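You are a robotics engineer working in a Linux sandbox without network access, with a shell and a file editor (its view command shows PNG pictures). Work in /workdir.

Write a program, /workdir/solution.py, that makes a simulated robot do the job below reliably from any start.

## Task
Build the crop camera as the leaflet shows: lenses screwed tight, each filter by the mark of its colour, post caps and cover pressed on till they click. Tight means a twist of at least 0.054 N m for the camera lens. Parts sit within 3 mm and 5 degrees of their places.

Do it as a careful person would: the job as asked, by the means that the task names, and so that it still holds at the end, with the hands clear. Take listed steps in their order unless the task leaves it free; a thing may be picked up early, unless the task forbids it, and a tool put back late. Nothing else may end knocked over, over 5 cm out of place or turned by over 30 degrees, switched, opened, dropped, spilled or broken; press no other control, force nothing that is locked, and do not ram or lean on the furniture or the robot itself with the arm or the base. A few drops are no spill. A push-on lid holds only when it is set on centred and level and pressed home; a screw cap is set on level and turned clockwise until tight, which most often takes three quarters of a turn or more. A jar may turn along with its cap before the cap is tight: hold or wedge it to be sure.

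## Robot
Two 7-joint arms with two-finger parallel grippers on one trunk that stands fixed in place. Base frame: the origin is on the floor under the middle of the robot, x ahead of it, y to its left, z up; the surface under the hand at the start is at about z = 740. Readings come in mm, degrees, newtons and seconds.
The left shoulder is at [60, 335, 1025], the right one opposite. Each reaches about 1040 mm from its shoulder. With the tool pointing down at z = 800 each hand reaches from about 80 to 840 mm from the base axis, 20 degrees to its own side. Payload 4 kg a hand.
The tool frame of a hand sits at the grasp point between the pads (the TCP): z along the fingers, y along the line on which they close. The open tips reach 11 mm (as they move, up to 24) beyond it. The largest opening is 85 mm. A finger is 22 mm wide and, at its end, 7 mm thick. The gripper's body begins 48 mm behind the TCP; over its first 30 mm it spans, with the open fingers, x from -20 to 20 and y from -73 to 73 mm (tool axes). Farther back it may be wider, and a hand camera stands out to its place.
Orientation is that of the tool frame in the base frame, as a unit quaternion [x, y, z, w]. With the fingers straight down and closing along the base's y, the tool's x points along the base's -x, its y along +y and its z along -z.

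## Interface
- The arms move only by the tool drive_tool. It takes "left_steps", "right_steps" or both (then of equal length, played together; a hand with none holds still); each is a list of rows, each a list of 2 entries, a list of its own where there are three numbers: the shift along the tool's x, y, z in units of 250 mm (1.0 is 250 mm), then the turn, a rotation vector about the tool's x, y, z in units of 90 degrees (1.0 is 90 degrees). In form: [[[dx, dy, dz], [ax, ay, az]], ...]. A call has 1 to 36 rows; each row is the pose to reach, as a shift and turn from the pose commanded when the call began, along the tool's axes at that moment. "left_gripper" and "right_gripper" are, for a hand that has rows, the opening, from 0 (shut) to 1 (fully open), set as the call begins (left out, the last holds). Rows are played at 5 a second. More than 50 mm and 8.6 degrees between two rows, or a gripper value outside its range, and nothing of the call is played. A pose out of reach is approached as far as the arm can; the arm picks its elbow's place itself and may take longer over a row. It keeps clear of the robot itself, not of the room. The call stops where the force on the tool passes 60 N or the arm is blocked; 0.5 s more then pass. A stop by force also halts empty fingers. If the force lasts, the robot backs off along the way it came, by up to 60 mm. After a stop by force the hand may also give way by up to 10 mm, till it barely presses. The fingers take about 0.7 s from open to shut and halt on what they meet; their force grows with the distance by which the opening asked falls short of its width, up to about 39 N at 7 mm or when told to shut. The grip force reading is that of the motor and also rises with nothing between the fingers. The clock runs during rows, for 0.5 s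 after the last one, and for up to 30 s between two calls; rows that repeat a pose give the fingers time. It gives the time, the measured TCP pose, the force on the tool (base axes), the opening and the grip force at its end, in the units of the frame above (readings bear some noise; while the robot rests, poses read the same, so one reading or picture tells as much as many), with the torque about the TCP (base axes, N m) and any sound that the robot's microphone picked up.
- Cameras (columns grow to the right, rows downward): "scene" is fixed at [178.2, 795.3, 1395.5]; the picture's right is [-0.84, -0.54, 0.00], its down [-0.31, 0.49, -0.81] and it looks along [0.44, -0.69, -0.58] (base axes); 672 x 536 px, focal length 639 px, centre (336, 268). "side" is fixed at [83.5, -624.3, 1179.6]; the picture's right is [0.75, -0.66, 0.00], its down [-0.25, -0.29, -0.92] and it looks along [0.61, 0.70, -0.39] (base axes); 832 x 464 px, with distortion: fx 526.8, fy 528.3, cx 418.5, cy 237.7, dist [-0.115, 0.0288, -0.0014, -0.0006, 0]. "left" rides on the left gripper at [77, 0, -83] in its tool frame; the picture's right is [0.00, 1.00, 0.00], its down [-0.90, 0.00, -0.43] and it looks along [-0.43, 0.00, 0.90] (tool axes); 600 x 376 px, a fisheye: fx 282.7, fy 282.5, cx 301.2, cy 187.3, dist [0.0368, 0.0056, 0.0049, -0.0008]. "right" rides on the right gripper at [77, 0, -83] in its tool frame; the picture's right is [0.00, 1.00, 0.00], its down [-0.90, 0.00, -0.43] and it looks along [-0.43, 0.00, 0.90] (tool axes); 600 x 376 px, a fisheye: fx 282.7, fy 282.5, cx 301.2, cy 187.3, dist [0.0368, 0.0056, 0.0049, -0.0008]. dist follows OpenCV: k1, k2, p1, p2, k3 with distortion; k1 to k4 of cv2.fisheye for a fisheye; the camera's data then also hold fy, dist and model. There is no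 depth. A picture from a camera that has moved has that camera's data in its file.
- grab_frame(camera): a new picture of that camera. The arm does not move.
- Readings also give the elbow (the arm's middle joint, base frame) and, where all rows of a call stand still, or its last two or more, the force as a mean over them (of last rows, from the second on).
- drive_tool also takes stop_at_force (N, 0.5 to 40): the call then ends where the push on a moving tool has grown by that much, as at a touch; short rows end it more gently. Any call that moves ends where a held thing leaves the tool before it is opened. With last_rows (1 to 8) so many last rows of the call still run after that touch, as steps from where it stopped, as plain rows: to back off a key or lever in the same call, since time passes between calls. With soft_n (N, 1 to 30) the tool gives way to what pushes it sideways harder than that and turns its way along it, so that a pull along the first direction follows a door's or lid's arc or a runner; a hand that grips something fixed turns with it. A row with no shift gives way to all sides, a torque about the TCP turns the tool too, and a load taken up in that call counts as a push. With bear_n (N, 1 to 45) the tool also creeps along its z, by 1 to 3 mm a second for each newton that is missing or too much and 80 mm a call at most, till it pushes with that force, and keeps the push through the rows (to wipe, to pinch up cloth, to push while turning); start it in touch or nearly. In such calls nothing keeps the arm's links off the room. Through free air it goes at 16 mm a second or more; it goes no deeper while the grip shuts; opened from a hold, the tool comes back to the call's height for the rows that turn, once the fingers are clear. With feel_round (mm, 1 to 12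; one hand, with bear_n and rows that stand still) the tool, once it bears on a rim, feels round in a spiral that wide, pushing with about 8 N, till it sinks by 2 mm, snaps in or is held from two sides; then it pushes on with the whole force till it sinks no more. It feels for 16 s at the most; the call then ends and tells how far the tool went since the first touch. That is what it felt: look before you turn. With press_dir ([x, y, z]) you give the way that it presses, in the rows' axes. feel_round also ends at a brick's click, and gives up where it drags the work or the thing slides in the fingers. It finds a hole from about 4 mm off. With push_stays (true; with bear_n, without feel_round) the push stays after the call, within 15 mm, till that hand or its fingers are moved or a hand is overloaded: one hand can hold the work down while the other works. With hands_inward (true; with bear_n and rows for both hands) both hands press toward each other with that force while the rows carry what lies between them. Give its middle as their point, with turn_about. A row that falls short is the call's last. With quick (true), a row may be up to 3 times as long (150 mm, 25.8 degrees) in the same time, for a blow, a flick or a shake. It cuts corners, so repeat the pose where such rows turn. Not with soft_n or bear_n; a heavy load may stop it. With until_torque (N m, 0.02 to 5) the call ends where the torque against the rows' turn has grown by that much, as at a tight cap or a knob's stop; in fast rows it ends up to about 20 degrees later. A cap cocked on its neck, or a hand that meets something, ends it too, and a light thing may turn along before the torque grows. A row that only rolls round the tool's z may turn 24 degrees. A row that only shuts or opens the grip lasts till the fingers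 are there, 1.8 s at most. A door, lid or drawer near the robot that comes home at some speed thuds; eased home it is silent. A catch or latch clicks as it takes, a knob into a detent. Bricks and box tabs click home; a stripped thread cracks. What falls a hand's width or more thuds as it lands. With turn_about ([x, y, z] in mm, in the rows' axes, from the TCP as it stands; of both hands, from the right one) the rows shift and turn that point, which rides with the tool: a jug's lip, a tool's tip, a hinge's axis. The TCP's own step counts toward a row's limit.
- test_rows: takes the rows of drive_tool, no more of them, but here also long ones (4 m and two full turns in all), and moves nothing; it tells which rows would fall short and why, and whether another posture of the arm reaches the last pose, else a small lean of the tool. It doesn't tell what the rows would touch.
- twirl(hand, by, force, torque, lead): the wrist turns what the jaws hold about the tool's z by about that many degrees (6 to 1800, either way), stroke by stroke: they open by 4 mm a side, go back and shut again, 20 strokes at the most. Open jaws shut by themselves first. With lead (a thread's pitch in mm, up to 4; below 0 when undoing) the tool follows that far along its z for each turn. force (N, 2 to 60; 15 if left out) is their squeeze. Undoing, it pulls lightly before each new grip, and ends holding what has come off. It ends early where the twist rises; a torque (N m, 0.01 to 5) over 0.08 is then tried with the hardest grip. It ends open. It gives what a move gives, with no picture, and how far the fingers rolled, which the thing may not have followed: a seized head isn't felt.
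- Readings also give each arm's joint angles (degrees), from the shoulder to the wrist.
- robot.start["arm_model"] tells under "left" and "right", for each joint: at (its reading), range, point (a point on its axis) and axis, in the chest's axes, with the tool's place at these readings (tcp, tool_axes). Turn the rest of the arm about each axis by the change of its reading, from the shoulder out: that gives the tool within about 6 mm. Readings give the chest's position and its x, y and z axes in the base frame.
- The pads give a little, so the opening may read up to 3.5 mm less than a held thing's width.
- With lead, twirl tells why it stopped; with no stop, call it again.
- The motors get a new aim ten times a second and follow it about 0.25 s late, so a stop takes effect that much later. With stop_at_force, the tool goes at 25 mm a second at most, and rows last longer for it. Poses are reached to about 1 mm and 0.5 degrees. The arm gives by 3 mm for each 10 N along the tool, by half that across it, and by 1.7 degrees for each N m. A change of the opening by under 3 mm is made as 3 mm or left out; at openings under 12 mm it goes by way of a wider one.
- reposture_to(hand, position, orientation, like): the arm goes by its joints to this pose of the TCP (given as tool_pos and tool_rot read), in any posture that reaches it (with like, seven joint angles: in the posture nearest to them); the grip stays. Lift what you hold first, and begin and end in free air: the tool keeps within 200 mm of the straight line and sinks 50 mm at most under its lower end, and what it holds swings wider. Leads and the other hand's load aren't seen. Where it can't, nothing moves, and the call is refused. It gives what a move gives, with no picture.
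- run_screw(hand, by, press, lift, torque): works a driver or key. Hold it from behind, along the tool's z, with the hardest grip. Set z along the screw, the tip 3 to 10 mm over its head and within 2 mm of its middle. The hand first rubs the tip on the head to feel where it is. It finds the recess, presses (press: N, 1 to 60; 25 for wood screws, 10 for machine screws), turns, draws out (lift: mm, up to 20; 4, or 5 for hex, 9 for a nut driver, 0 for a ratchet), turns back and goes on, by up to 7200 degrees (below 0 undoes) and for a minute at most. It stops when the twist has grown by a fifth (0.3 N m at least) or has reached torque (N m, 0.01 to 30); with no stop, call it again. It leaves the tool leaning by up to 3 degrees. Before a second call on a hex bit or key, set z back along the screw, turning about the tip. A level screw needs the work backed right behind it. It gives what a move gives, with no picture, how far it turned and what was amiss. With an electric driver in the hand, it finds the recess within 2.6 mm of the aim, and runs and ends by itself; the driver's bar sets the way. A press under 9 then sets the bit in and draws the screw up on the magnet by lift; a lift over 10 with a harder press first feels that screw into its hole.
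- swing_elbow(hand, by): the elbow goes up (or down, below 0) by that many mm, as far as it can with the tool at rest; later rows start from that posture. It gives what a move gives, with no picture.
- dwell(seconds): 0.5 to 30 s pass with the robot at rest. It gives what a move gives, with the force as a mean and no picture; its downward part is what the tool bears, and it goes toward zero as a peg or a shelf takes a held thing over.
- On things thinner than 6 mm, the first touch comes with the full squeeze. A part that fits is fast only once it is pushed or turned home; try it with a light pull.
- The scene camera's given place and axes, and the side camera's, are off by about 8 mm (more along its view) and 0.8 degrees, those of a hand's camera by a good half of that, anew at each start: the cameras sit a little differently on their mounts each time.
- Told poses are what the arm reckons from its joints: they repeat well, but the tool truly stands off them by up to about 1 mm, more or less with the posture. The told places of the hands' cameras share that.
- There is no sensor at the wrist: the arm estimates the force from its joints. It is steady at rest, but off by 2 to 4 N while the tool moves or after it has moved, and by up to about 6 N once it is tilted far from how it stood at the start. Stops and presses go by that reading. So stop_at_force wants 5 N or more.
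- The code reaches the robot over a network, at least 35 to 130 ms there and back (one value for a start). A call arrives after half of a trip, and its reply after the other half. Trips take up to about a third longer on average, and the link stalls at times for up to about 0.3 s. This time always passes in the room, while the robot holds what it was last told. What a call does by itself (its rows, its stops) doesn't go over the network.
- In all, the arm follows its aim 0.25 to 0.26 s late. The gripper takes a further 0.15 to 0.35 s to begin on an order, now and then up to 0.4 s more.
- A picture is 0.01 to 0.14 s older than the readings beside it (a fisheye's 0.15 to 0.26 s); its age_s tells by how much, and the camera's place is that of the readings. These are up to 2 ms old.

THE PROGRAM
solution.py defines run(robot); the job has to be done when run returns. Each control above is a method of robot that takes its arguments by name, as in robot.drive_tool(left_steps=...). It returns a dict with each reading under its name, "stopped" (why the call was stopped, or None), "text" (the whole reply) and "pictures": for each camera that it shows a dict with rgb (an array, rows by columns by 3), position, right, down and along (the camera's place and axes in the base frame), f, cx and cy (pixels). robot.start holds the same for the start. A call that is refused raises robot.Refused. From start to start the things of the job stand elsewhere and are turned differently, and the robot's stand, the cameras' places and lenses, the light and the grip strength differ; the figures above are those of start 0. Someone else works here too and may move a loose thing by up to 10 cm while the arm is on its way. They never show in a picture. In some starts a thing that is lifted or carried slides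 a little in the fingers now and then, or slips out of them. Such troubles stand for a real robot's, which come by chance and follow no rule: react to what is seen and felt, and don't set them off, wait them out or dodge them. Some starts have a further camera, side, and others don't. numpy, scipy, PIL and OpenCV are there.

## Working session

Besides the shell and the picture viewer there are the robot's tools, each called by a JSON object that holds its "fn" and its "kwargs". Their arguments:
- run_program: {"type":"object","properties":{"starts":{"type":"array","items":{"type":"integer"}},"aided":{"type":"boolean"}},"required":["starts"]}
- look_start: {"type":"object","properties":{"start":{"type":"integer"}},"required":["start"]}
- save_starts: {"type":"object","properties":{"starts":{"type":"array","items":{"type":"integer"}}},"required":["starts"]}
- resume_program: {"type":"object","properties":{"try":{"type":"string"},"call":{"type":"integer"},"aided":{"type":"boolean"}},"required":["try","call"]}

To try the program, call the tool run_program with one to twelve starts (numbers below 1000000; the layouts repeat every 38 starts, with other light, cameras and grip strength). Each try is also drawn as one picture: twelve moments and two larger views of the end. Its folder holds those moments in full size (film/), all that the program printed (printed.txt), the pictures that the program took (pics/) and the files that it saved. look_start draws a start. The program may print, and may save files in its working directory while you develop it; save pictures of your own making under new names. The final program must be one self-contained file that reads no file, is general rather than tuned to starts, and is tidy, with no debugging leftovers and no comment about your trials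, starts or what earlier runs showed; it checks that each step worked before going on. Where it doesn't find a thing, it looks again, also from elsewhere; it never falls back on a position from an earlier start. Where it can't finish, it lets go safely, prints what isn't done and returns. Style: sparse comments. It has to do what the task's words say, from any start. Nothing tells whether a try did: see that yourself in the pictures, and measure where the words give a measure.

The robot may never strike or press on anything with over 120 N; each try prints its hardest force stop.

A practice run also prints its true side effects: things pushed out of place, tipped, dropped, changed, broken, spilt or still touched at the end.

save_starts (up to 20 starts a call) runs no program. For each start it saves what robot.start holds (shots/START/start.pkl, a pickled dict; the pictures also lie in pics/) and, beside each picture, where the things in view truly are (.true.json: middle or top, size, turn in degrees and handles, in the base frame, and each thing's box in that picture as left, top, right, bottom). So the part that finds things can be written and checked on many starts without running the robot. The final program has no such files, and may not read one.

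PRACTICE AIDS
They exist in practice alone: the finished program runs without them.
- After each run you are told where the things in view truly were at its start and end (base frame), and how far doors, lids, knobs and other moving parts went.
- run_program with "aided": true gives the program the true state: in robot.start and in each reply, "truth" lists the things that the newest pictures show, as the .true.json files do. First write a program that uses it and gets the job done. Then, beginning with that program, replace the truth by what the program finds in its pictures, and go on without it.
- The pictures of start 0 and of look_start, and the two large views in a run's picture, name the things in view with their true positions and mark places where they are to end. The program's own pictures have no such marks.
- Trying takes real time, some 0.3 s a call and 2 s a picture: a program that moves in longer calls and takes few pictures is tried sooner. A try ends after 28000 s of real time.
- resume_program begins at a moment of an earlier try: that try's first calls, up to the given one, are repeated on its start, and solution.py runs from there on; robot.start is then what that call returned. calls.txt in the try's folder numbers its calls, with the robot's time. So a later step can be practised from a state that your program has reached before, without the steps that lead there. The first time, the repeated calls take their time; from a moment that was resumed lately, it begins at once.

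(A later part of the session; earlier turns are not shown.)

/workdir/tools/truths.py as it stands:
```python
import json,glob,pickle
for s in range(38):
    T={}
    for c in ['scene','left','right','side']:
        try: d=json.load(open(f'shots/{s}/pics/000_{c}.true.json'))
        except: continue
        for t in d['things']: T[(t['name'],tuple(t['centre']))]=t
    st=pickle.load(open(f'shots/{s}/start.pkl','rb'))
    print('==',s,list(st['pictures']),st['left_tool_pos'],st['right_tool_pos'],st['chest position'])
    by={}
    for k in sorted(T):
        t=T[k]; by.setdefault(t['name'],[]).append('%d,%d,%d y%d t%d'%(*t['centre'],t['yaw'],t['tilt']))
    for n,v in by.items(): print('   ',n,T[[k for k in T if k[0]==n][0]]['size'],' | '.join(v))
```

View /workdir/v/scene0.png

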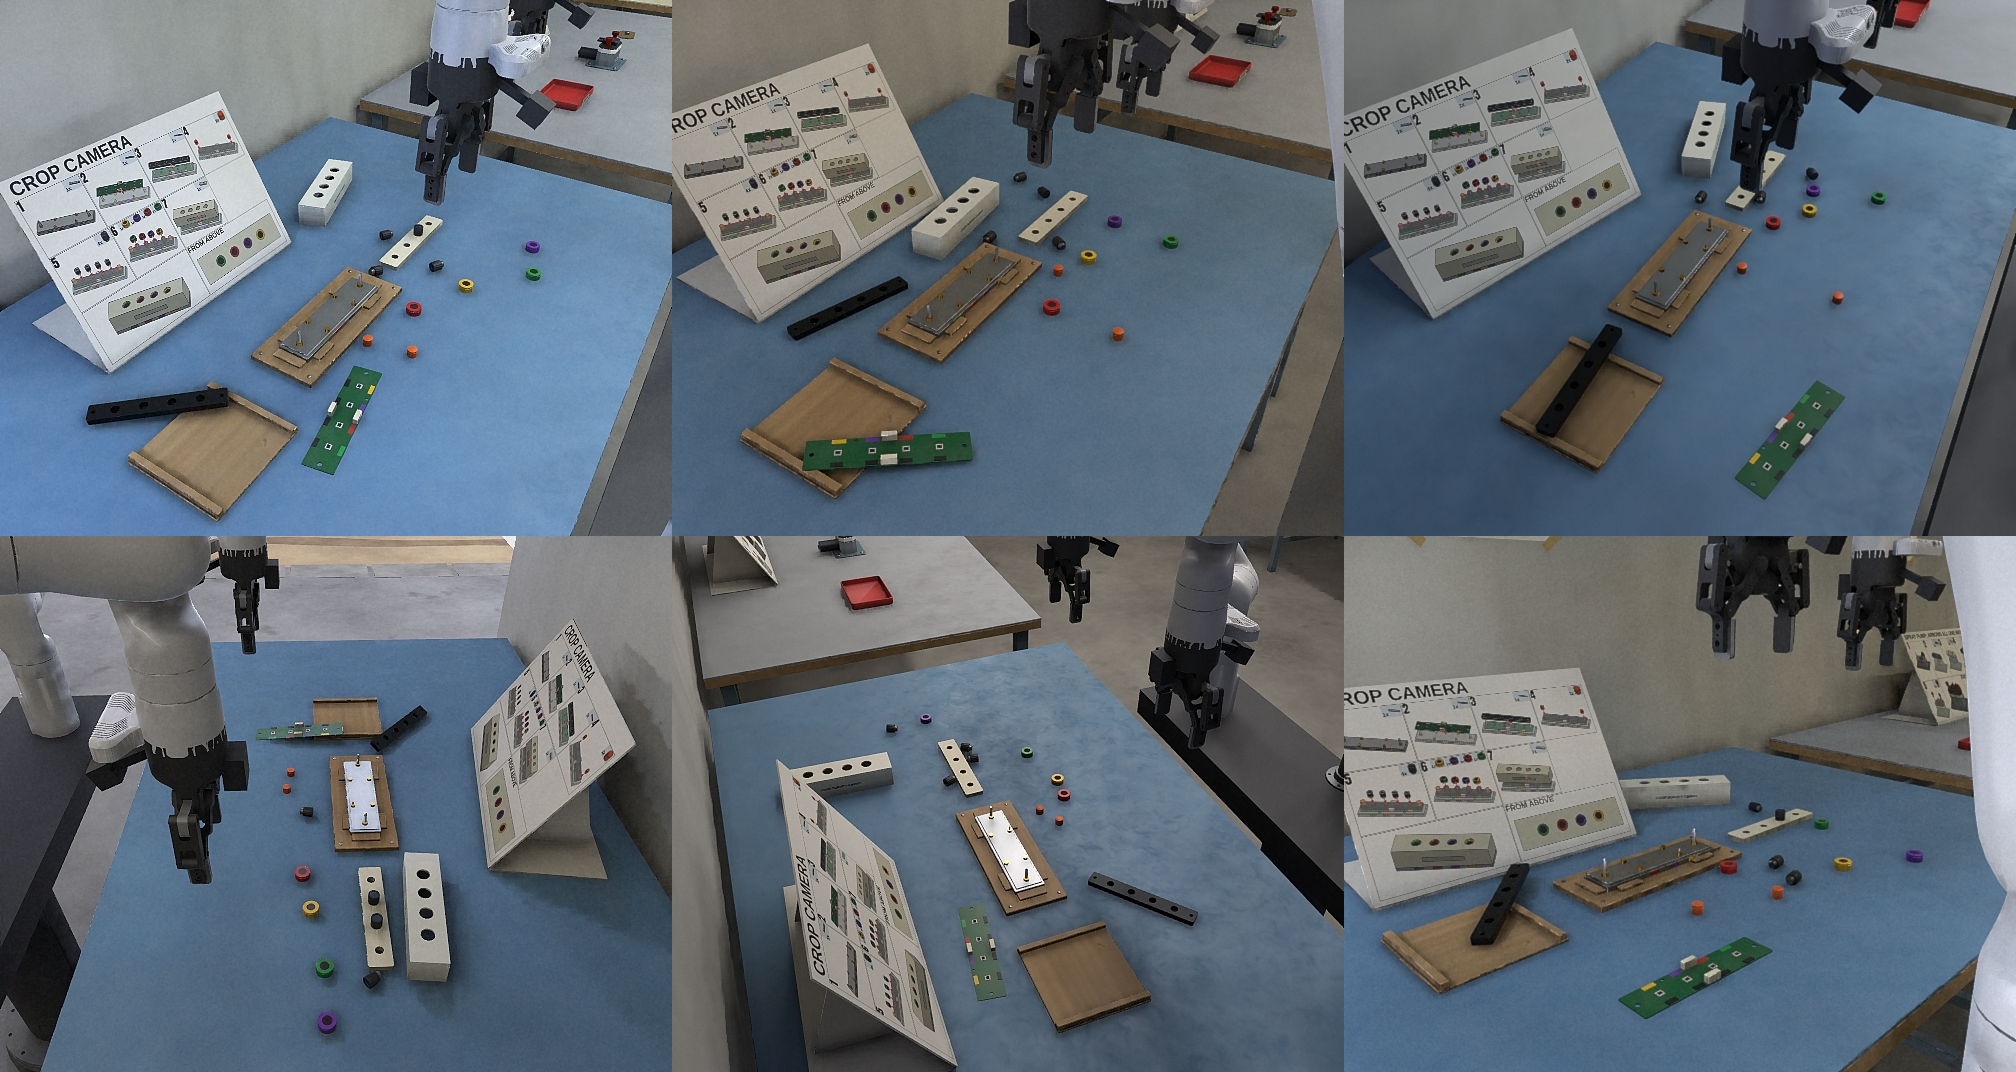

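```bash
cd /workdir; python3 tools/truths.py | tail -n +131 | sed -e 's/\[[0-9., ]*\] //' | grep -v leaflet | grep -v filter | grep -v 'post cap' | cut -c1-150 | awk '/^==/{printf "\n%s %s\n",$1,$2; next}{print}' | grep -v '^$'; python3 tools/truths.py | grep == | grep -vc side
```

```text
== 16
    camera back 610,150,767 y-90 t0
    camera cover 721,-80,762 y-77 t0
    camera lens 557,-100,749 y151 t90 | 602,-1,749 y-135 t90 | 610,-193,754 y-90 t0 | 610,-103,754 y-90 t0
    four-sensor board 552,489,756 y72 t4
    lens mount 719,188,745 y-103 t0
== 17
    camera back 610,-50,767 y-90 t0
    camera cover 698,-238,762 y-87 t0
    camera lens 475,-358,749 y-2 t90 | 555,-280,749 y38 t90 | 578,-408,749 y-60 t90 | 610,-303,754 y-90 t0
    four-sensor board 362,110,745 y151 t0
    lens mount 685,212,749 y-52 t3
== 18
    camera back 660,50,767 y-90 t0
    camera cover 849,-216,762 y-56 t0
    camera lens 583,-170,749 y-39 t90 | 631,-160,749 y66 t90 | 632,-200,749 y-96 t90 | 660,-293,754 y-90 t0
    four-sensor board 636,390,756 y-115 t4
    lens mount 760,307,745 y-107 t0
== 19
    camera back 660,0,767 y-90 t0
    camera cover 825,-304,762 y-64 t0
    camera lens 566,-65,749 y-166 t90 | 616,-199,749 y-48 t90 | 660,-297,754 y-90 t0 | 660,-252,754 y-90 t0
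    four-sensor board 641,339,756 y-102 t4
    lens mount 498,284,745 y59 t0
== 20
    camera back 610,0,767 y-90 t0
    camera cover 749,-341,762 y92 t0
    camera lens 571,-192,749 y139 t90 | 610,-298,754 y-90 t0 | 610,-253,754 y-90 t0 | 684,-238,749 y-126 t90
    four-sensor board 559,255,755 y-99 t3
    lens mount 681,382,745 y-58 t0
== 21
    camera back 610,0,767 y-90 t0
    camera cover 775,-292,762 y107 t0
    camera lens 577,-358,749 y42 t90 | 578,-298,749 y-121 t90 | 706,-69,749 y26 t90 | 729,-145,749 y-174 t90
    four-sensor board 686,374,753 y94 t21
    lens mount 391,210,745 y-71 t0
== 22
    camera back 610,150,767 y-90 t0
    camera cover 785,-118,762 y73 t0
    camera lens 543,-180,749 y-125 t90 | 550,-33,749 y16 t90 | 610,-103,754 y-90 t0 | 673,-192,749 y171 t90
    four-sensor board 670,412,749 y-171 t0
    lens mount 427,432,745 y-70 t0
== 23
    camera back 610,100,767 y-90 t0
    camera cover 879,-90,762 y24 t0
    camera lens 610,-198,754 y-90 t0 | 610,-153,754 y-90 t0 | 610,-108,754 y-90 t0 | 658,-163,749 y-91 t90
    four-sensor board 533,341,756 y76 t4
    lens mount 656,463,757 y-126 t8
== 24
    camera back 660,0,767 y-90 t0
    camera cover 798,-191,762 y-92 t0
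    camera lens 645,-146,749 y-13 t90 | 660,-298,754 y-90 t0 | 660,-253,754 y-90 t0 | 729,-293,749 y20 t90
    four-sensor board 564,231,753 y-101 t20
    lens mount 789,165,745 y-68 t0
== 25
    camera back 660,0,767 y-90 t0
    camera cover 781,-314,762 y-59 t0
    camera lens 628,-297,749 y55 t90 | 660,-343,754 y-90 t0 | 660,-253,754 y-90 t0 | 722,-175,749 y-129 t90
    four-sensor board 515,301,748 y10 t1
    lens mount 730,369,752 y-2 t39
== 26
    camera back 610,100,767 y-90 t0
    camera cover 707,-247,762 y87 t0
    camera lens 574,-218,749 y-65 t90 | 575,-259,749 y-50 t90 | 596,-54,749 y-147 t90 | 610,-153,754 y-90 t0
    four-sensor board 404,258,745 y-32 t0
    lens mount 811,445,745 y100 t0
== 27
    camera back 610,50,767 y-90 t0
    camera cover 719,-236,762 y73 t0
    camera lens 508,-349,749 y-10 t90 | 610,-248,754 y-90 t0 | 610,-203,754 y-90 t0 | 610,-158,754 y-90 t0
    four-sensor board 738,133,745 y-63 t0
    lens mount 445,174,745 y71 t0
== 28
    camera back 610,50,767 y-90 t0
    camera cover 773,-241,762 y103 t0
    camera lens 581,-341,749 y-128 t90 | 641,-146,749 y-24 t90 | 642,-202,749 y20 t90 | 679,-260,749 y-69 t90
    four-sensor board 508,311,753 y-48 t5
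    lens mount 757,275,745 y79 t0
== 29
    camera back 660,100,767 y-90 t0
    camera cover 775,-196,762 y-107 t0
    camera lens 627,-209,749 y-64 t90 | 627,-51,749 y-71 t90 | 660,-243,754 y-90 t0 | 782,6,749 y-89 t90
    four-sensor board 457,175,745 y127 t0
    lens mount 516,404,745 y-81 t0
== 30
    camera back 610,50,767 y-90 t0
    camera cover 817,-195,762 y-80 t0
    camera lens 581,-195,749 y-173 t90 | 643,-279,749 y-116 t90 | 646,-348,749 y99 t90 | 709,-20,749 y119 t90
    four-sensor board 574,289,756 y93 t4
    lens mount 666,414,757 y96 t7
== 31
    camera back 660,-50,767 y-90 t0
    camera cover 896,-304,762 y-116 t0
    camera lens 660,-303,754 y-90 t0 | 739,-248,749 y-15 t90 | 760,-166,749 y159 t90 | 764,-312,749 y35 t90
    four-sensor board 696,224,749 y-167 t0
    lens mount 421,215,745 y159 t0
== 32
    camera back 710,0,767 y-90 t0
    camera cover 824,-109,762 y-71 t0
    camera lens 668,-181,749 y132 t90 | 710,-298,754 y-90 t0 | 710,-253,754 y-90 t0 | 765,-311,749 y-113 t90
    four-sensor board 536,103,745 y81 t0
    lens mount 739,245,753 y-23 t21
== 33
    camera back 710,0,767 y-90 t0
    camera cover 911,-234,762 y159 t0
    camera lens 603,-171,749 y171 t90 | 710,-343,754 y-90 t0 | 710,-298,754 y-90 t0 | 710,-253,754 y-90 t0
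    four-sensor board 741,350,757 y124 t5
    lens mount 685,153,745 y0 t0
== 34
    camera back 610,100,767 y-90 t0
    camera cover 777,-169,762 y-138 t0
    camera lens 548,-196,749 y-132 t90 | 561,-109,749 y-125 t90 | 642,-213,749 y125 t90 | 642,-96,749 y-17 t90
    four-sensor board 515,378,753 y116 t4
    lens mount 732,320,745 y-73 t0
== 35
    camera back 710,0,767 y-90 t0
    camera cover 816,-266,762 y-76 t0
    camera lens 693,-151,749 y-136 t90 | 710,-343,754 y-90 t0 | 710,-298,754 y-90 t0 | 710,-253,754 y-90 t0
    four-sensor board 602,305,749 y-16 t2
    lens mount 620,64,749 y104 t21
== 36
    camera back 610,100,767 y-90 t0
    camera cover 715,-144,762 y91 t0
    camera lens 609,-64,749 y112 t90 | 610,-197,754 y-90 t0 | 610,-152,754 y-90 t0 | 714,-285,749 y-166 t90
    four-sensor board 562,301,755 y179 t24
    lens mount 676,436,749 y-157 t2
== 37
    camera back 710,-50,767 y-90 t0
    camera cover 884,-274,762 y-124 t0
    camera lens 617,-254,749 y-25 t90 | 710,-393,754 y-90 t0 | 710,-303,754 y-90 t0 | 743,-339,749 y-124 t90
    four-sensor board 600,199,748 y-3 t2
    lens mount 817,215,752 y-127 t4
0
```

```bash
cd /workdir; cat > solution.py <<'E'
import numpy as np
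from scipy.spatial.transform import Rotation as Rot

def down(yaw=0, pitch=0):
    R0=np.array([[-1,0,0],[0,1,0],[0,0,-1.]])
    return Rot.from_euler('z',yaw,degrees=True).as_matrix()@Rot.from_euler('y',pitch,degrees=True).as_matrix()@R0

def run(robot):
    st=dict(robot.start)
    def go(h,p,R,**kw):
        nonlocal st
        p0=np.array(st[h+'_tool_pos']);R0=Rot.from_quat(st[h+'_tool_rot']).as_matrix()
        d=R0.T@(np.array(p)-p0); rv=Rot.from_matrix(R0.T@R).as_rotvec(degrees=True)
        n=int(max(np.linalg.norm(d)/35,np.linalg.norm(rv)/8))+1
        rows=[[list(d*i/n/250),list(rv*i/n/90)] for i in range(1,n+1)]
        r=robot.drive_tool(**{h+'_steps':rows},**kw)
        st.update(r)
        print(r['text'], list(r.keys()), list(r['pictures'].keys()))
        return r
    def look(h):
        r=robot.grab_frame(camera=h); print(r['text'],list(r.keys()))
    go('left',[660,270,960],down(0,-25)); look('left')
    go('left',[740,200,930],down(0,-25)); look('left')
    go('left',[740,340,930],down(0,-25)); look('left')
    go('left',[730,200,860],down(0,-25)); look('left')
    go('left',[730,340,860],down(0,-25)); look('left')
    go('left',[600,150,860],down(0,0)); look('left')
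    go('left',[620,150,815],down(0,0)); look('left')
    go('left',[500,300,830],down(0,0)); look('left')
    go('left',[500,300,790],down(0,0)); look('left')
    go('left',[700,430,830],down(-50,0)); look('left')
    go('left',[500,300,1000],down(0,0))
    go('right',[610,-110,800],down(0,0)); look('right')
    go('right',[534,-74,790],down(0,0)); look('right')
    go('right',[534,-74,790],down(60,0)); look('right')
    go('right',[490,100,790],down(0,0)); look('right')
    go('right',[800,-170,850],down(0,0)); look('right')
E
```

```text
(no output)
```

{"fn": "run_program", "kwargs": {"starts": [0], "aided": true}}

```text
start 0: the program ran to its end; ended at 33 s after 31 calls; force stops 0; side effects: none; picture: runs/003_start0/film.png
truly, at the start (base frame, mm): four-sensor board middle [489.0, 300.0, 745.0], turned -79.0 degrees; lens mount middle [703.0, 432.0, 751.0], turned -140.0 degrees; band filter middle [383.0, -147.0, 746.0], turned -127.0 degrees; band filter middle [513.0, 54.0, 746.0], turned 7.0 degrees; band filter middle [413.0, -228.0, 746.0], turned -161.0 degrees; band filter middle [468.0, -50.0, 746.0], turned -84.0 degrees; camera lens middle [616.0, 3.0, 751.0], turned -66.0 degrees; camera lens middle [659.0, -113.0, 749.0], turned -122.0 degrees; camera lens middle [610.0, -148.0, 754.0], turned -90.0 degrees; camera lens middle [534.0, -74.0, 749.0], turned -120.0 degrees; post cap middle [536.0, 161.0, 747.0], turned 108.0 degrees; post cap middle [468.0, 145.0, 747.0], turned 137.0 degrees; camera cover middle [836.0, -173.0, 762.0], turned 107.0 degrees; camera back middle [610.0, 150.0, 767.0], turned -90.0 degrees
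truly, at the end (base frame, mm): four-sensor board middle [489.0, 300.0, 745.0], turned -79.0 degrees; lens mount middle [703.0, 432.0, 751.0], turned -140.0 degrees; band filter middle [383.0, -147.0, 746.0], turned -127.0 degrees; band filter middle [513.0, 54.0, 746.0], turned 7.0 degrees; band filter middle [413.0, -228.0, 746.0], turned -161.0 degrees; band filter middle [468.0, -50.0, 746.0], turned -84.0 degrees; camera lens middle [616.0, 3.0, 751.0], turned -66.0 degrees; camera lens middle [659.0, -113.0, 749.0], turned -122.0 degrees; camera lens middle [610.0, -148.0, 754.0], turned -90.0 degrees; camera lens middle [534.0, -74.0, 749.0], turned -120.0 degrees; post cap middle [536.0, 161.0, 747.0], turned 108.0 degrees; post cap middle [468.0, 145.0, 747.0], turned 137.0 degrees; camera cover middle [836.0, -173.0, 762.0], turned 107.0 degrees; camera back middle [610.0, 150.0, 767.0], turned -90.0 degrees; camera leaflet middle [903.0, 208.0, 873.0], turned -92.0 degrees
pening: 85.1
left_finger_force: 0.1
left_joint angles: [-38.0, 57.7, -99.7, 88.4, 57.6, 99.1, 124.1]
left_elbow: [329.9, 557.0, 1254.9]
right_tool_pos: [490.5, 101.0, 789.2]
right_tool_rot: [0.004, 1.0, -0.003, 0.0]
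right_force: [0.5, -1.0, -0.4]
right_torque: [0.12, 0.05, 0.22]
right_opening: 85.1
right_finger_force: 0.1
right_joint angles: [26.7, 62.4, -42.6, 66.2, 41.2, 66.1, 110.1]
right_elbow: [394.0, -168.9, 1223.9]
right joints allow a turn about the tool's z of: [340.0, -70.0]
chest position: [0.1, 0.1, 1024.9]
chest axes: [[1.0, 0.0, -0.0001], [0.0, 1.0, -0.0001], [0.0001, 0.0001, 1.0]] ['stopped', 'text', 'time', 'left_tool_pos', 'left_tool_rot', 'left_force', 'left_torque', 'left_opening', 'left_finger_force', 'left_joint angles', 'left_elbow', 'right_tool_pos', 'right_tool_rot', 'right_force', 'right_torque', 'right_opening', 'right_finger_force', 'right_joint angles', 'right_elbow', "right joints allow a turn about the tool's z of", 'chest position', 'chest axes', 'truth', 'pictures'] []
taken ['stopped', 'text', 'taken', 'truth', 'pictures']
time: 33.2
left_tool_pos: [500.2, 299.1, 999.8]
left_tool_rot: [0.0, 1.0, 0.001, 0.0]
left_force: [0.3, 0.3, -0.3]
left_torque: [0.22, 0.06, 0.04]
left_opening: 85.1
left_finger_force: 0.1
left_joint angles: [-38.0, 57.7, -99.7, 88.5, 57.6, 99.1, 124.1]
left_elbow: [329.9, 557.0, 1254.9]
right_tool_pos: [758.0, -132.7, 840.6]
right_tool_rot: [-0.004, 1.0, 0.003, 0.001]
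right_force: [-0.2, 0.1, -0.9]
right_torque: [-0.06, 0.06, 0.19]
right_opening: 85.1
right_finger_force: 0.1
right_joint angles: [15.1, 80.2, -42.4, 2.2, 41.8, 98.0, 163.8]
right_elbow: [461.1, -229.0, 1101.0]
right hand out of reach, approached as far as the arm can: row 11 (row 11: joint 4 at its end (1 is at the shoulder); short by 22.0 mm and 0.0 degrees)
right joints allow a turn about the tool's z of: [330.0, -10.0]
chest position: [-0.0, 0.0, 1024.9]
chest axes: [[1.0, 0.0, 0.0], [0.0, 1.0, 0.0], [0.0, 0.0, 1.0]] ['stopped', 'text', 'time', 'left_tool_pos', 'left_tool_rot', 'left_force', 'left_torque', 'left_opening', 'left_finger_force', 'left_joint angles', 'left_elbow', 'right_tool_pos', 'right_tool_rot', 'right_force', 'right_torque', 'right_opening', 'right_finger_force', 'right_joint angles', 'right_elbow', 'right hand out of reach, approached as far as the arm can', "right joints allow a turn about the tool's z of", 'chest position', 'chest axes', 'truth', 'pictures'] []
taken ['stopped', 'text', 'taken', 'truth', 'pictures']
```

```bash
cd /workdir; ls -R runs/003_start0 | head -90; cat runs/003_start0/calls.txt | cut -c1-200; grep -n -i -E "reach|allow|tool_pos" runs/003_start0/printed.txt | cut -c1-200 | head -80
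```

```text
runs/003_start0:
calls.txt
film
film.png
pics
printed.txt
solution.py

runs/003_start0/film:
00_0s.png
01_6s.png
02_6s.png
03_12s.png
04_12s.png
05_19s.png
06_19s.png
07_25s.png
08_25s.png
09_33s.png
10_33s.png
11_33s.png

runs/003_start0/pics:
000_left.json
000_left.png
000_right.json
000_right.png
000_scene.json
000_scene.png
000_side.json
000_side.png
002_left.json
002_left.png
004_left.json
004_left.png
007_left.json
007_left.png
009_left.json
009_left.png
011_left.json
011_left.png
014_left.json
014_left.png
016_left.json
016_left.png
018_left.json
018_left.png
020_left.json
020_left.png
023_left.json
023_left.png
026_right.json
026_right.png
029_right.json
029_right.png
031_right.json
031_right.png
033_right.json
033_right.png
036_right.json
036_right.png
1 2.3 s drive_tool
2 2.4 s grab_frame
3 3.8 s drive_tool
4 4.0 s grab_frame
5 6.3 s drive_tool
6 6.4 s grab_frame
7 8.8 s drive_tool
8 8.9 s grab_frame
9 10.3 s drive_tool
10 10.4 s grab_frame
11 12.5 s drive_tool
12 12.6 s grab_frame
13 13.6 s drive_tool
14 13.7 s grab_frame
15 15.5 s drive_tool
16 15.6 s grab_frame
17 16.6 s drive_tool
18 16.8 s grab_frame
19 19.3 s drive_tool
20 19.4 s grab_frame
21 21.5 s drive_tool
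22 23.9 s drive_tool
23 24.0 s grab_frame
24 25.2 s drive_tool
25 25.3 s grab_frame
26 27.5 s drive_tool
27 27.7 s grab_frame
28 29.9 s drive_tool
29 30.0 s grab_frame
30 33.2 s drive_tool
31 33.3 s grab_frame
2:left_tool_pos: [659.4, 271.1, 960.1]
10:right_tool_pos: [494.6, -225.7, 1059.2]
18:left joints allow a turn about the tool's z of: [50.0, -360.0]
20:chest axes: [[1.0, 0.0, 0.0], [0.0, 1.0, 0.0], [0.0, 0.0, 1.0]] ['stopped', 'text', 'time', 'left_tool_pos', 'left_tool_rot', 'left_force', 'left_torque', 'left_opening', 'left_finger_force', 'left
23:left_tool_pos: [740.2, 199.7, 929.4]
31:right_tool_pos: [494.5, -225.6, 1059.2]
39:left joints allow a turn about the tool's z of: [40.0, -360.0]
41:chest axes: [[1.0, 0.0, 0.0], [0.0, 1.0, 0.0], [0.0, 0.0, 1.0]] ['stopped', 'text', 'time', 'left_tool_pos', 'left_tool_rot', 'left_force', 'left_torque', 'left_opening', 'left_finger_force', 'left
44:left_tool_pos: [739.9, 338.6, 930.2]
52:right_tool_pos: [494.6, -225.7, 1059.1]
60:left joints allow a turn about the tool's z of: [30.0, -360.0]
62:chest axes: [[1.0, 0.0, 0.0], [0.0, 1.0, 0.0], [0.0, 0.0, 1.0]] ['stopped', 'text', 'time', 'left_tool_pos', 'left_tool_rot', 'left_force', 'left_torque', 'left_opening', 'left_finger_force', 'left
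65:left_tool_pos: [731.2, 201.9, 859.3]
73:right_tool_pos: [494.6, -225.6, 1059.1]
81:left joints allow a turn about the tool's z of: [50.0, -360.0]
83:chest axes: [[1.0, 0.0, 0.0], [0.0, 1.0, 0.0], [0.0, 0.0, 1.0]] ['stopped', 'text', 'time', 'left_tool_pos', 'left_tool_rot', 'left_force', 'left_torque', 'left_opening', 'left_finger_force', 'left
86:left_tool_pos: [729.4, 339.6, 860.0]
94:right_tool_pos: [494.6, -225.6, 1059.1]
102:left joints allow a turn about the tool's z of: [40.0, -360.0]
104:chest axes: [[1.0, 0.0, 0.0], [0.0, 1.0, 0.0], [0.0, 0.0, 1.0]] ['stopped', 'text', 'time', 'left_tool_pos', 'left_tool_rot', 'left_force', 'left_torque', 'left_opening', 'left_finger_force', 'lef
107:left_tool_pos: [600.4, 149.5, 860.1]
115:right_tool_pos: [494.5, -225.6, 1059.2]
123:left joints allow a turn about the tool's z of: [50.0, -360.0]
125:chest axes: [[1.0, 0.0, 0.0001], [0.0, 1.0, 0.0], [-0.0001, 0.0, 1.0]] ['stopped', 'text', 'time', 'left_tool_pos', 'left_tool_rot', 'left_force', 'left_torque', 'left_opening', 'left_finger_force
128:left_tool_pos: [621.1, 150.5, 813.7]
136:right_tool_pos: [494.5, -225.7, 1059.1]
144:left joints allow a turn about the tool's z of: [40.0, -360.0]
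146:chest axes: [[1.0, 0.0, 0.0], [0.0, 1.0, 0.0], [0.0, 0.0, 1.0]] ['stopped', 'text', 'time', 'left_tool_pos', 'left_tool_rot', 'left_force', 'left_torque', 'left_opening', 'left_finger_force', 'lef
149:left_tool_pos: [500.2, 301.0, 830.7]
157:right_tool_pos: [494.6, -225.8, 1059.0]
165:left joints allow a turn about the tool's z of: [60.0, -360.0]
167:chest axes: [[1.0, 0.0, 0.0], [0.0, 1.0, 0.0], [0.0, 0.0, 1.0]] ['stopped', 'text', 'time', 'left_tool_pos', 'left_tool_rot', 'left_force', 'left_torque', 'left_opening', 'left_finger_force', 'lef
170:left_tool_pos: [499.3, 299.6, 789.3]
178:right_tool_pos: [494.6, -225.7, 1059.1]
186:left joints allow a turn about the tool's z of: [60.0, -360.0]
188:chest axes: [[1.0, 0.0, 0.0], [0.0, 1.0, 0.0], [0.0, 0.0, 1.0]] ['stopped', 'text', 'time', 'left_tool_pos', 'left_tool_rot', 'left_force', 'left_torque', 'left_opening', 'left_finger_force', 'lef
191:left_tool_pos: [636.3, 389.0, 817.5]
199:left hand out of reach, approached as far as the arm can: row 5 (row 5: joint 7 at its end (1 is at the shoulder); short by 9.0 mm and 2.0 degrees)
200:right_tool_pos: [494.6, -225.7, 1059.1]
208:left joints allow a turn about the tool's z of: [0.0, -350.0]
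210:chest axes: [[1.0, 0.0, 0.0], [0.0, 1.0, 0.0], [0.0, 0.0, 1.0]] ['stopped', 'text', 'time', 'left_tool_pos', 'left_tool_rot', 'left_force', 'left_torque', 'left_opening', 'left_finger_force', 'lef
213:left_tool_pos: [499.6, 298.7, 1000.3]
221:right_tool_pos: [494.5, -225.6, 1059.1]
229:left joints allow a turn about the tool's z of: [60.0, -350.0]
231:chest axes: [[1.0, 0.0, 0.0001], [0.0, 1.0, 0.0], [-0.0001, 0.0, 1.0]] ['stopped', 'text', 'time', 'left_tool_pos', 'left_tool_rot', 'left_force', 'left_torque', 'left_opening', 'left_finger_force
233:left_tool_pos: [500.2, 299.0, 999.7]
241:right_tool_pos: [610.7, -109.4, 800.1]
249:right joints allow a turn about the tool's z of: [360.0, -50.0]
251:chest axes: [[1.0, 0.0, 0.0], [0.0, 1.0, 0.0], [0.0, 0.0, 1.0]] ['stopped', 'text', 'time', 'left_tool_pos', 'left_tool_rot', 'left_force', 'left_torque', 'left_opening', 'left_finger_force', 'lef
254:left_tool_pos: [500.2, 299.0, 999.7]
262:right_tool_pos: [533.1, -75.3, 790.1]
270:right joints allow a turn about the tool's z of: [360.0, -70.0]
272:chest axes: [[1.0, 0.0, 0.0], [0.0, 1.0, 0.0], [0.0, 0.0, 1.0]] ['stopped', 'text', 'time', 'left_tool_pos', 'left_tool_rot', 'left_force', 'left_torque', 'left_opening', 'left_finger_force', 'lef
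275:left_tool_pos: [500.2, 299.0, 999.7]
283:right_tool_pos: [534.3, -73.6, 790.2]
291:right joints allow a turn about the tool's z of: [360.0, -10.0]
293:chest axes: [[1.0, 0.0, 0.0], [0.0, 1.0, 0.0], [0.0, 0.0, 1.0]] ['stopped', 'text', 'time', 'left_tool_pos', 'left_tool_rot', 'left_force', 'left_torque', 'left_opening', 'left_finger_force', 'lef
296:left_tool_pos: [500.3, 299.0, 999.7]
304:right_tool_pos: [490.5, 101.0, 789.2]
312:right joints allow a turn about the tool's z of: [340.0, -70.0]
314:chest axes: [[1.0, 0.0, -0.0001], [0.0, 1.0, -0.0001], [0.0001, 0.0001, 1.0]] ['stopped', 'text', 'time', 'left_tool_pos', 'left_tool_rot', 'left_force', 'left_torque', 'left_opening', 'left_finge
317:left_tool_pos: [500.2, 299.1, 999.8]
325:right_tool_pos: [758.0, -132.7, 840.6]
333:right hand out of reach, approached as far as the arm can: row 11 (row 11: joint 4 at its end (1 is at the shoulder); short by 22.0 mm and 0.0 degrees)
334:right joints allow a turn about the tool's z of: [330.0, -10.0]
336:chest axes: [[1.0, 0.0, 0.0], [0.0, 1.0, 0.0], [0.0, 0.0, 1.0]] ['stopped', 'text', 'time', 'left_tool_pos', 'left_tool_rot', 'left_force', 'left_torque', 'left_opening', 'left_finger_force', 'lef
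```

```bash
cd /workdir; cat > tools/mont.py <<'E'
import sys
from PIL import Image, ImageDraw
# usage: mont.py out cols scale [rot180] [crop=l,t,r,b] files...
out,cols,sc=sys.argv[1],int(sys.argv[2]),float(sys.argv[3]); fs=sys.argv[4:]
rot='rot' in fs; fs=[f for f in fs if f!='rot']
crop=[f for f in fs if f.startswith('crop=')]; fs=[f for f in fs if not f.startswith('crop=')]
gam=[f for f in fs if f.startswith('gamma=')]; fs=[f for f in fs if not f.startswith('gamma=')]
ims=[]
for f in fs:
    im=Image.open(f).convert('RGB')
    if crop: im=im.crop([int(x) for x in crop[0][5:].split(',')])
    if gam: g=float(gam[0][6:]); im=im.point(lambda v:int(255*(v/255)**g))
    if rot: im=im.rotate(180)
    im=im.resize((int(im.width*sc),int(im.height*sc)),Image.BICUBIC)
    ImageDraw.Draw(im).text((4,4),'/'.join(f.split('/')[-3:]).replace('pics/',''),fill=(255,255,0))
    ims.append(im)
w=max(i.width for i in ims);h=max(i.height for i in ims)
W=Image.new('RGB',(w*cols,h*((len(ims)+cols-1)//cols)))
for k,i in enumerate(ims): W.paste(i,(w*(k%cols),h*(k//cols)))
W.save(out)
E
P=runs/003_start0/pics; python3 tools/mont.py v/a.png 2 1.7 rot $P/004_left.png $P/007_left.png $P/009_left.png $P/011_left.png
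python3 tools/mont.py v/b.png 2 1.7 rot $P/014_left.png $P/016_left.png $P/018_left.png $P/020_left.png
```

```text
(no output)
```

View /workdir/v/a.png

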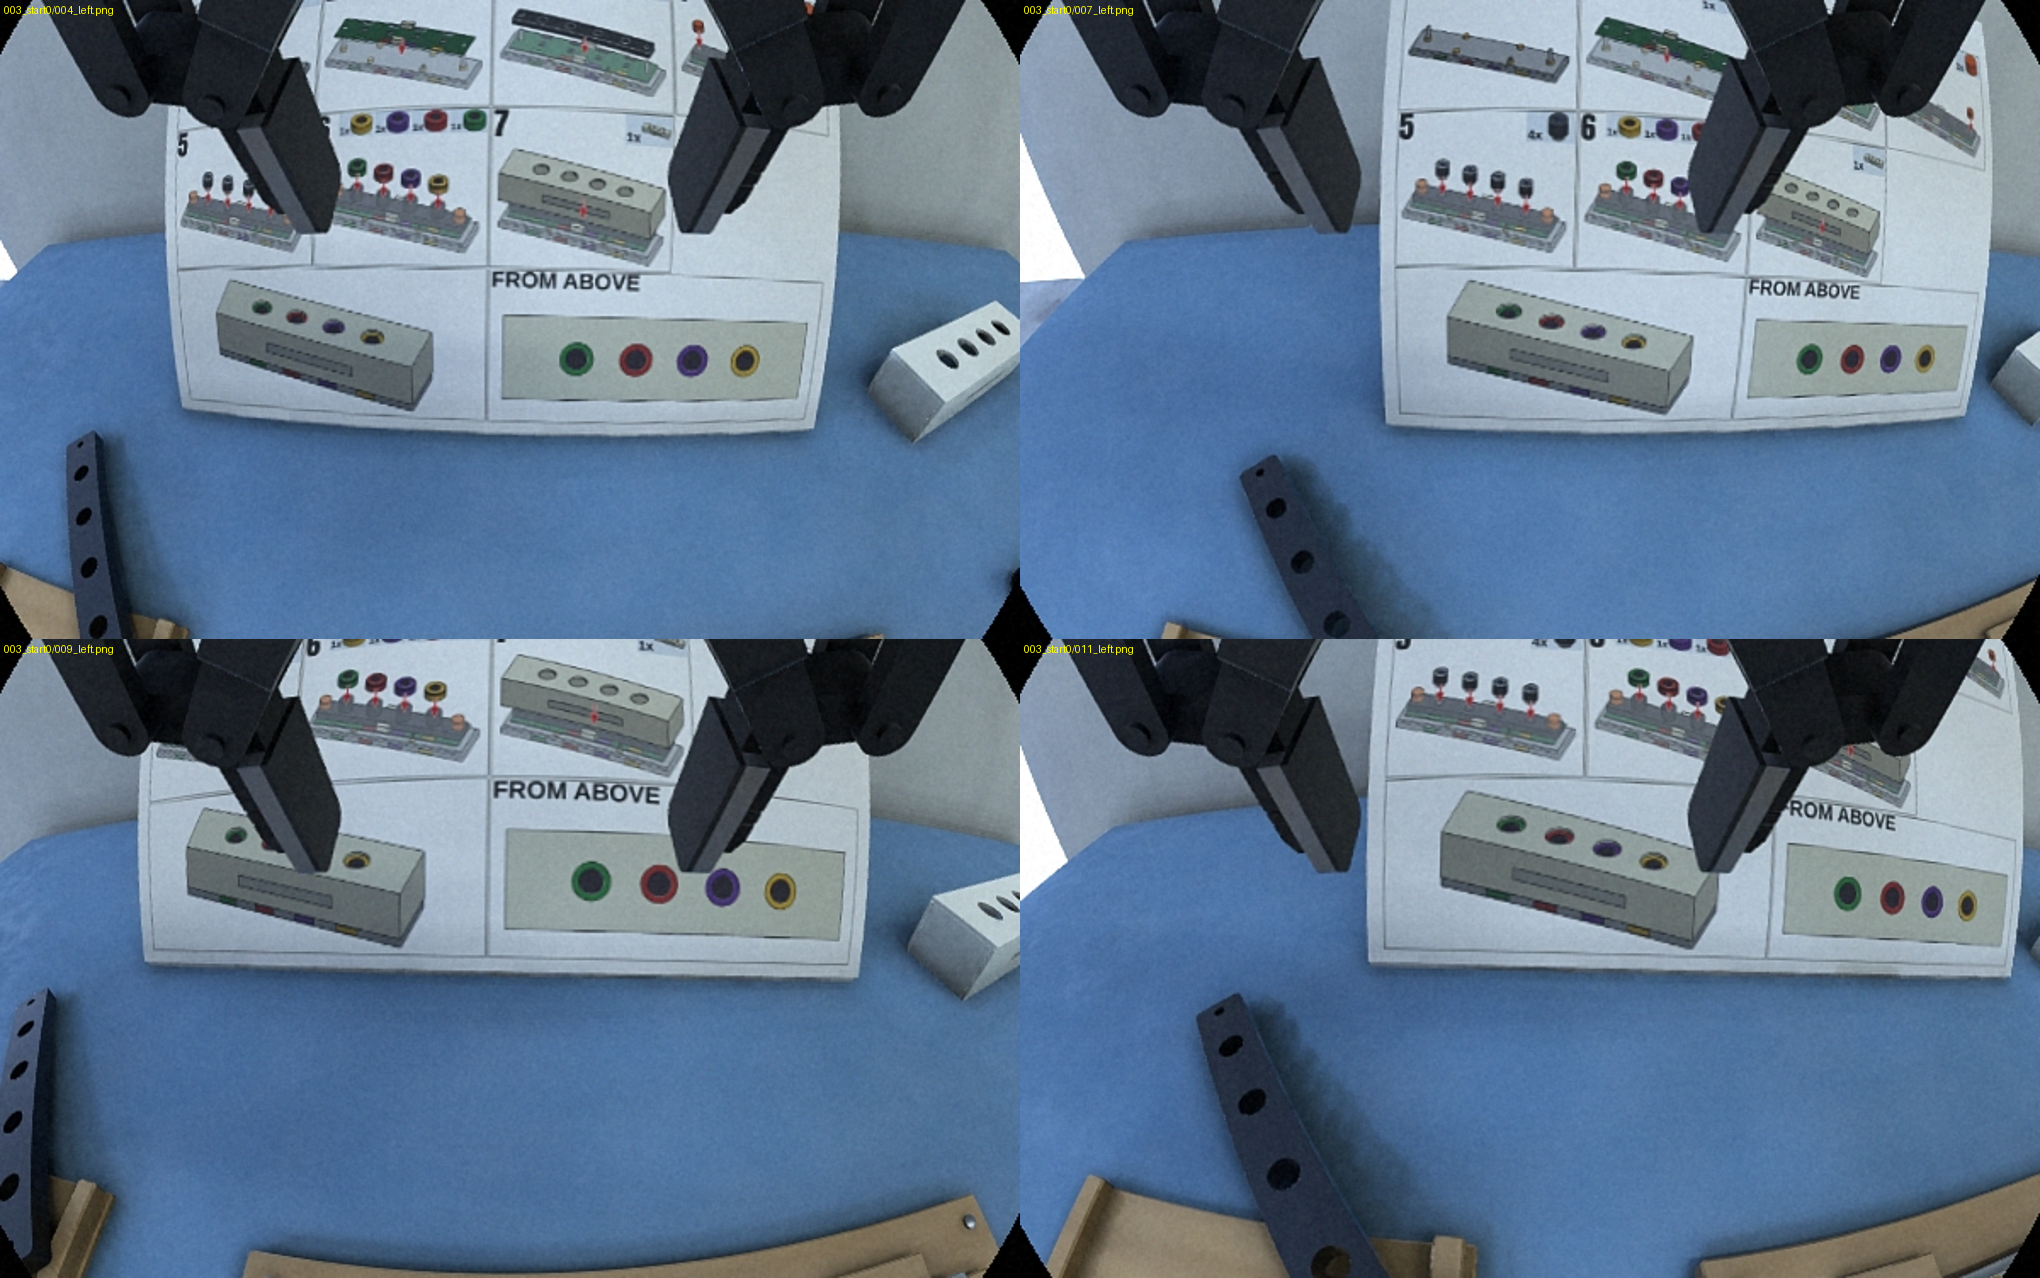

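View /workdir/v/b.png

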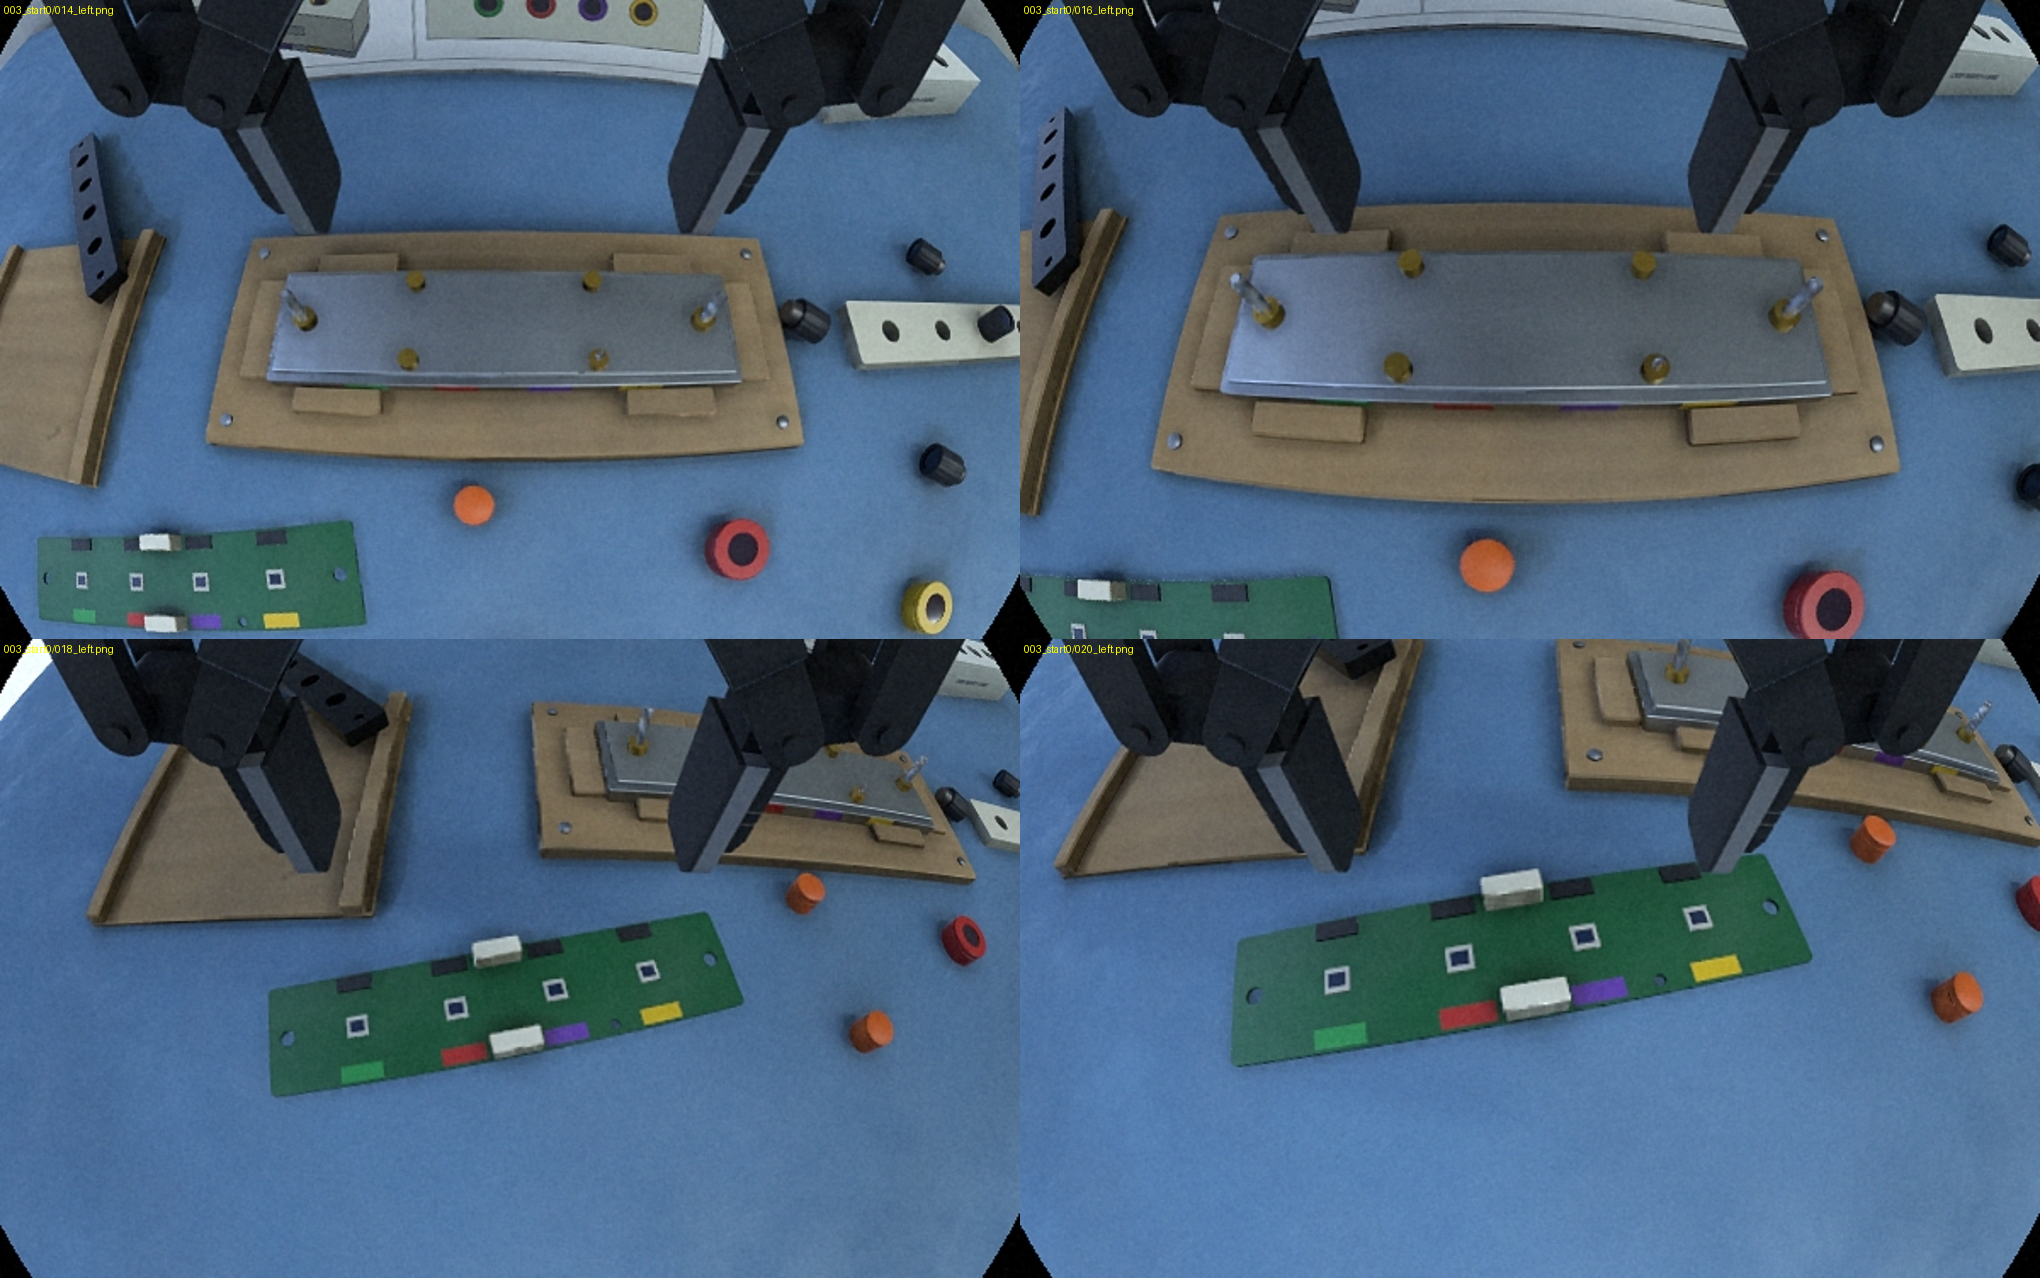

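```bash
cd /workdir; P=runs/003_start0/pics; python3 tools/mont.py v/a.png 2 1.7 rot gamma=0.7 $P/026_right.png $P/029_right.png $P/031_right.png $P/036_right.png
```

```text
(no output)
```

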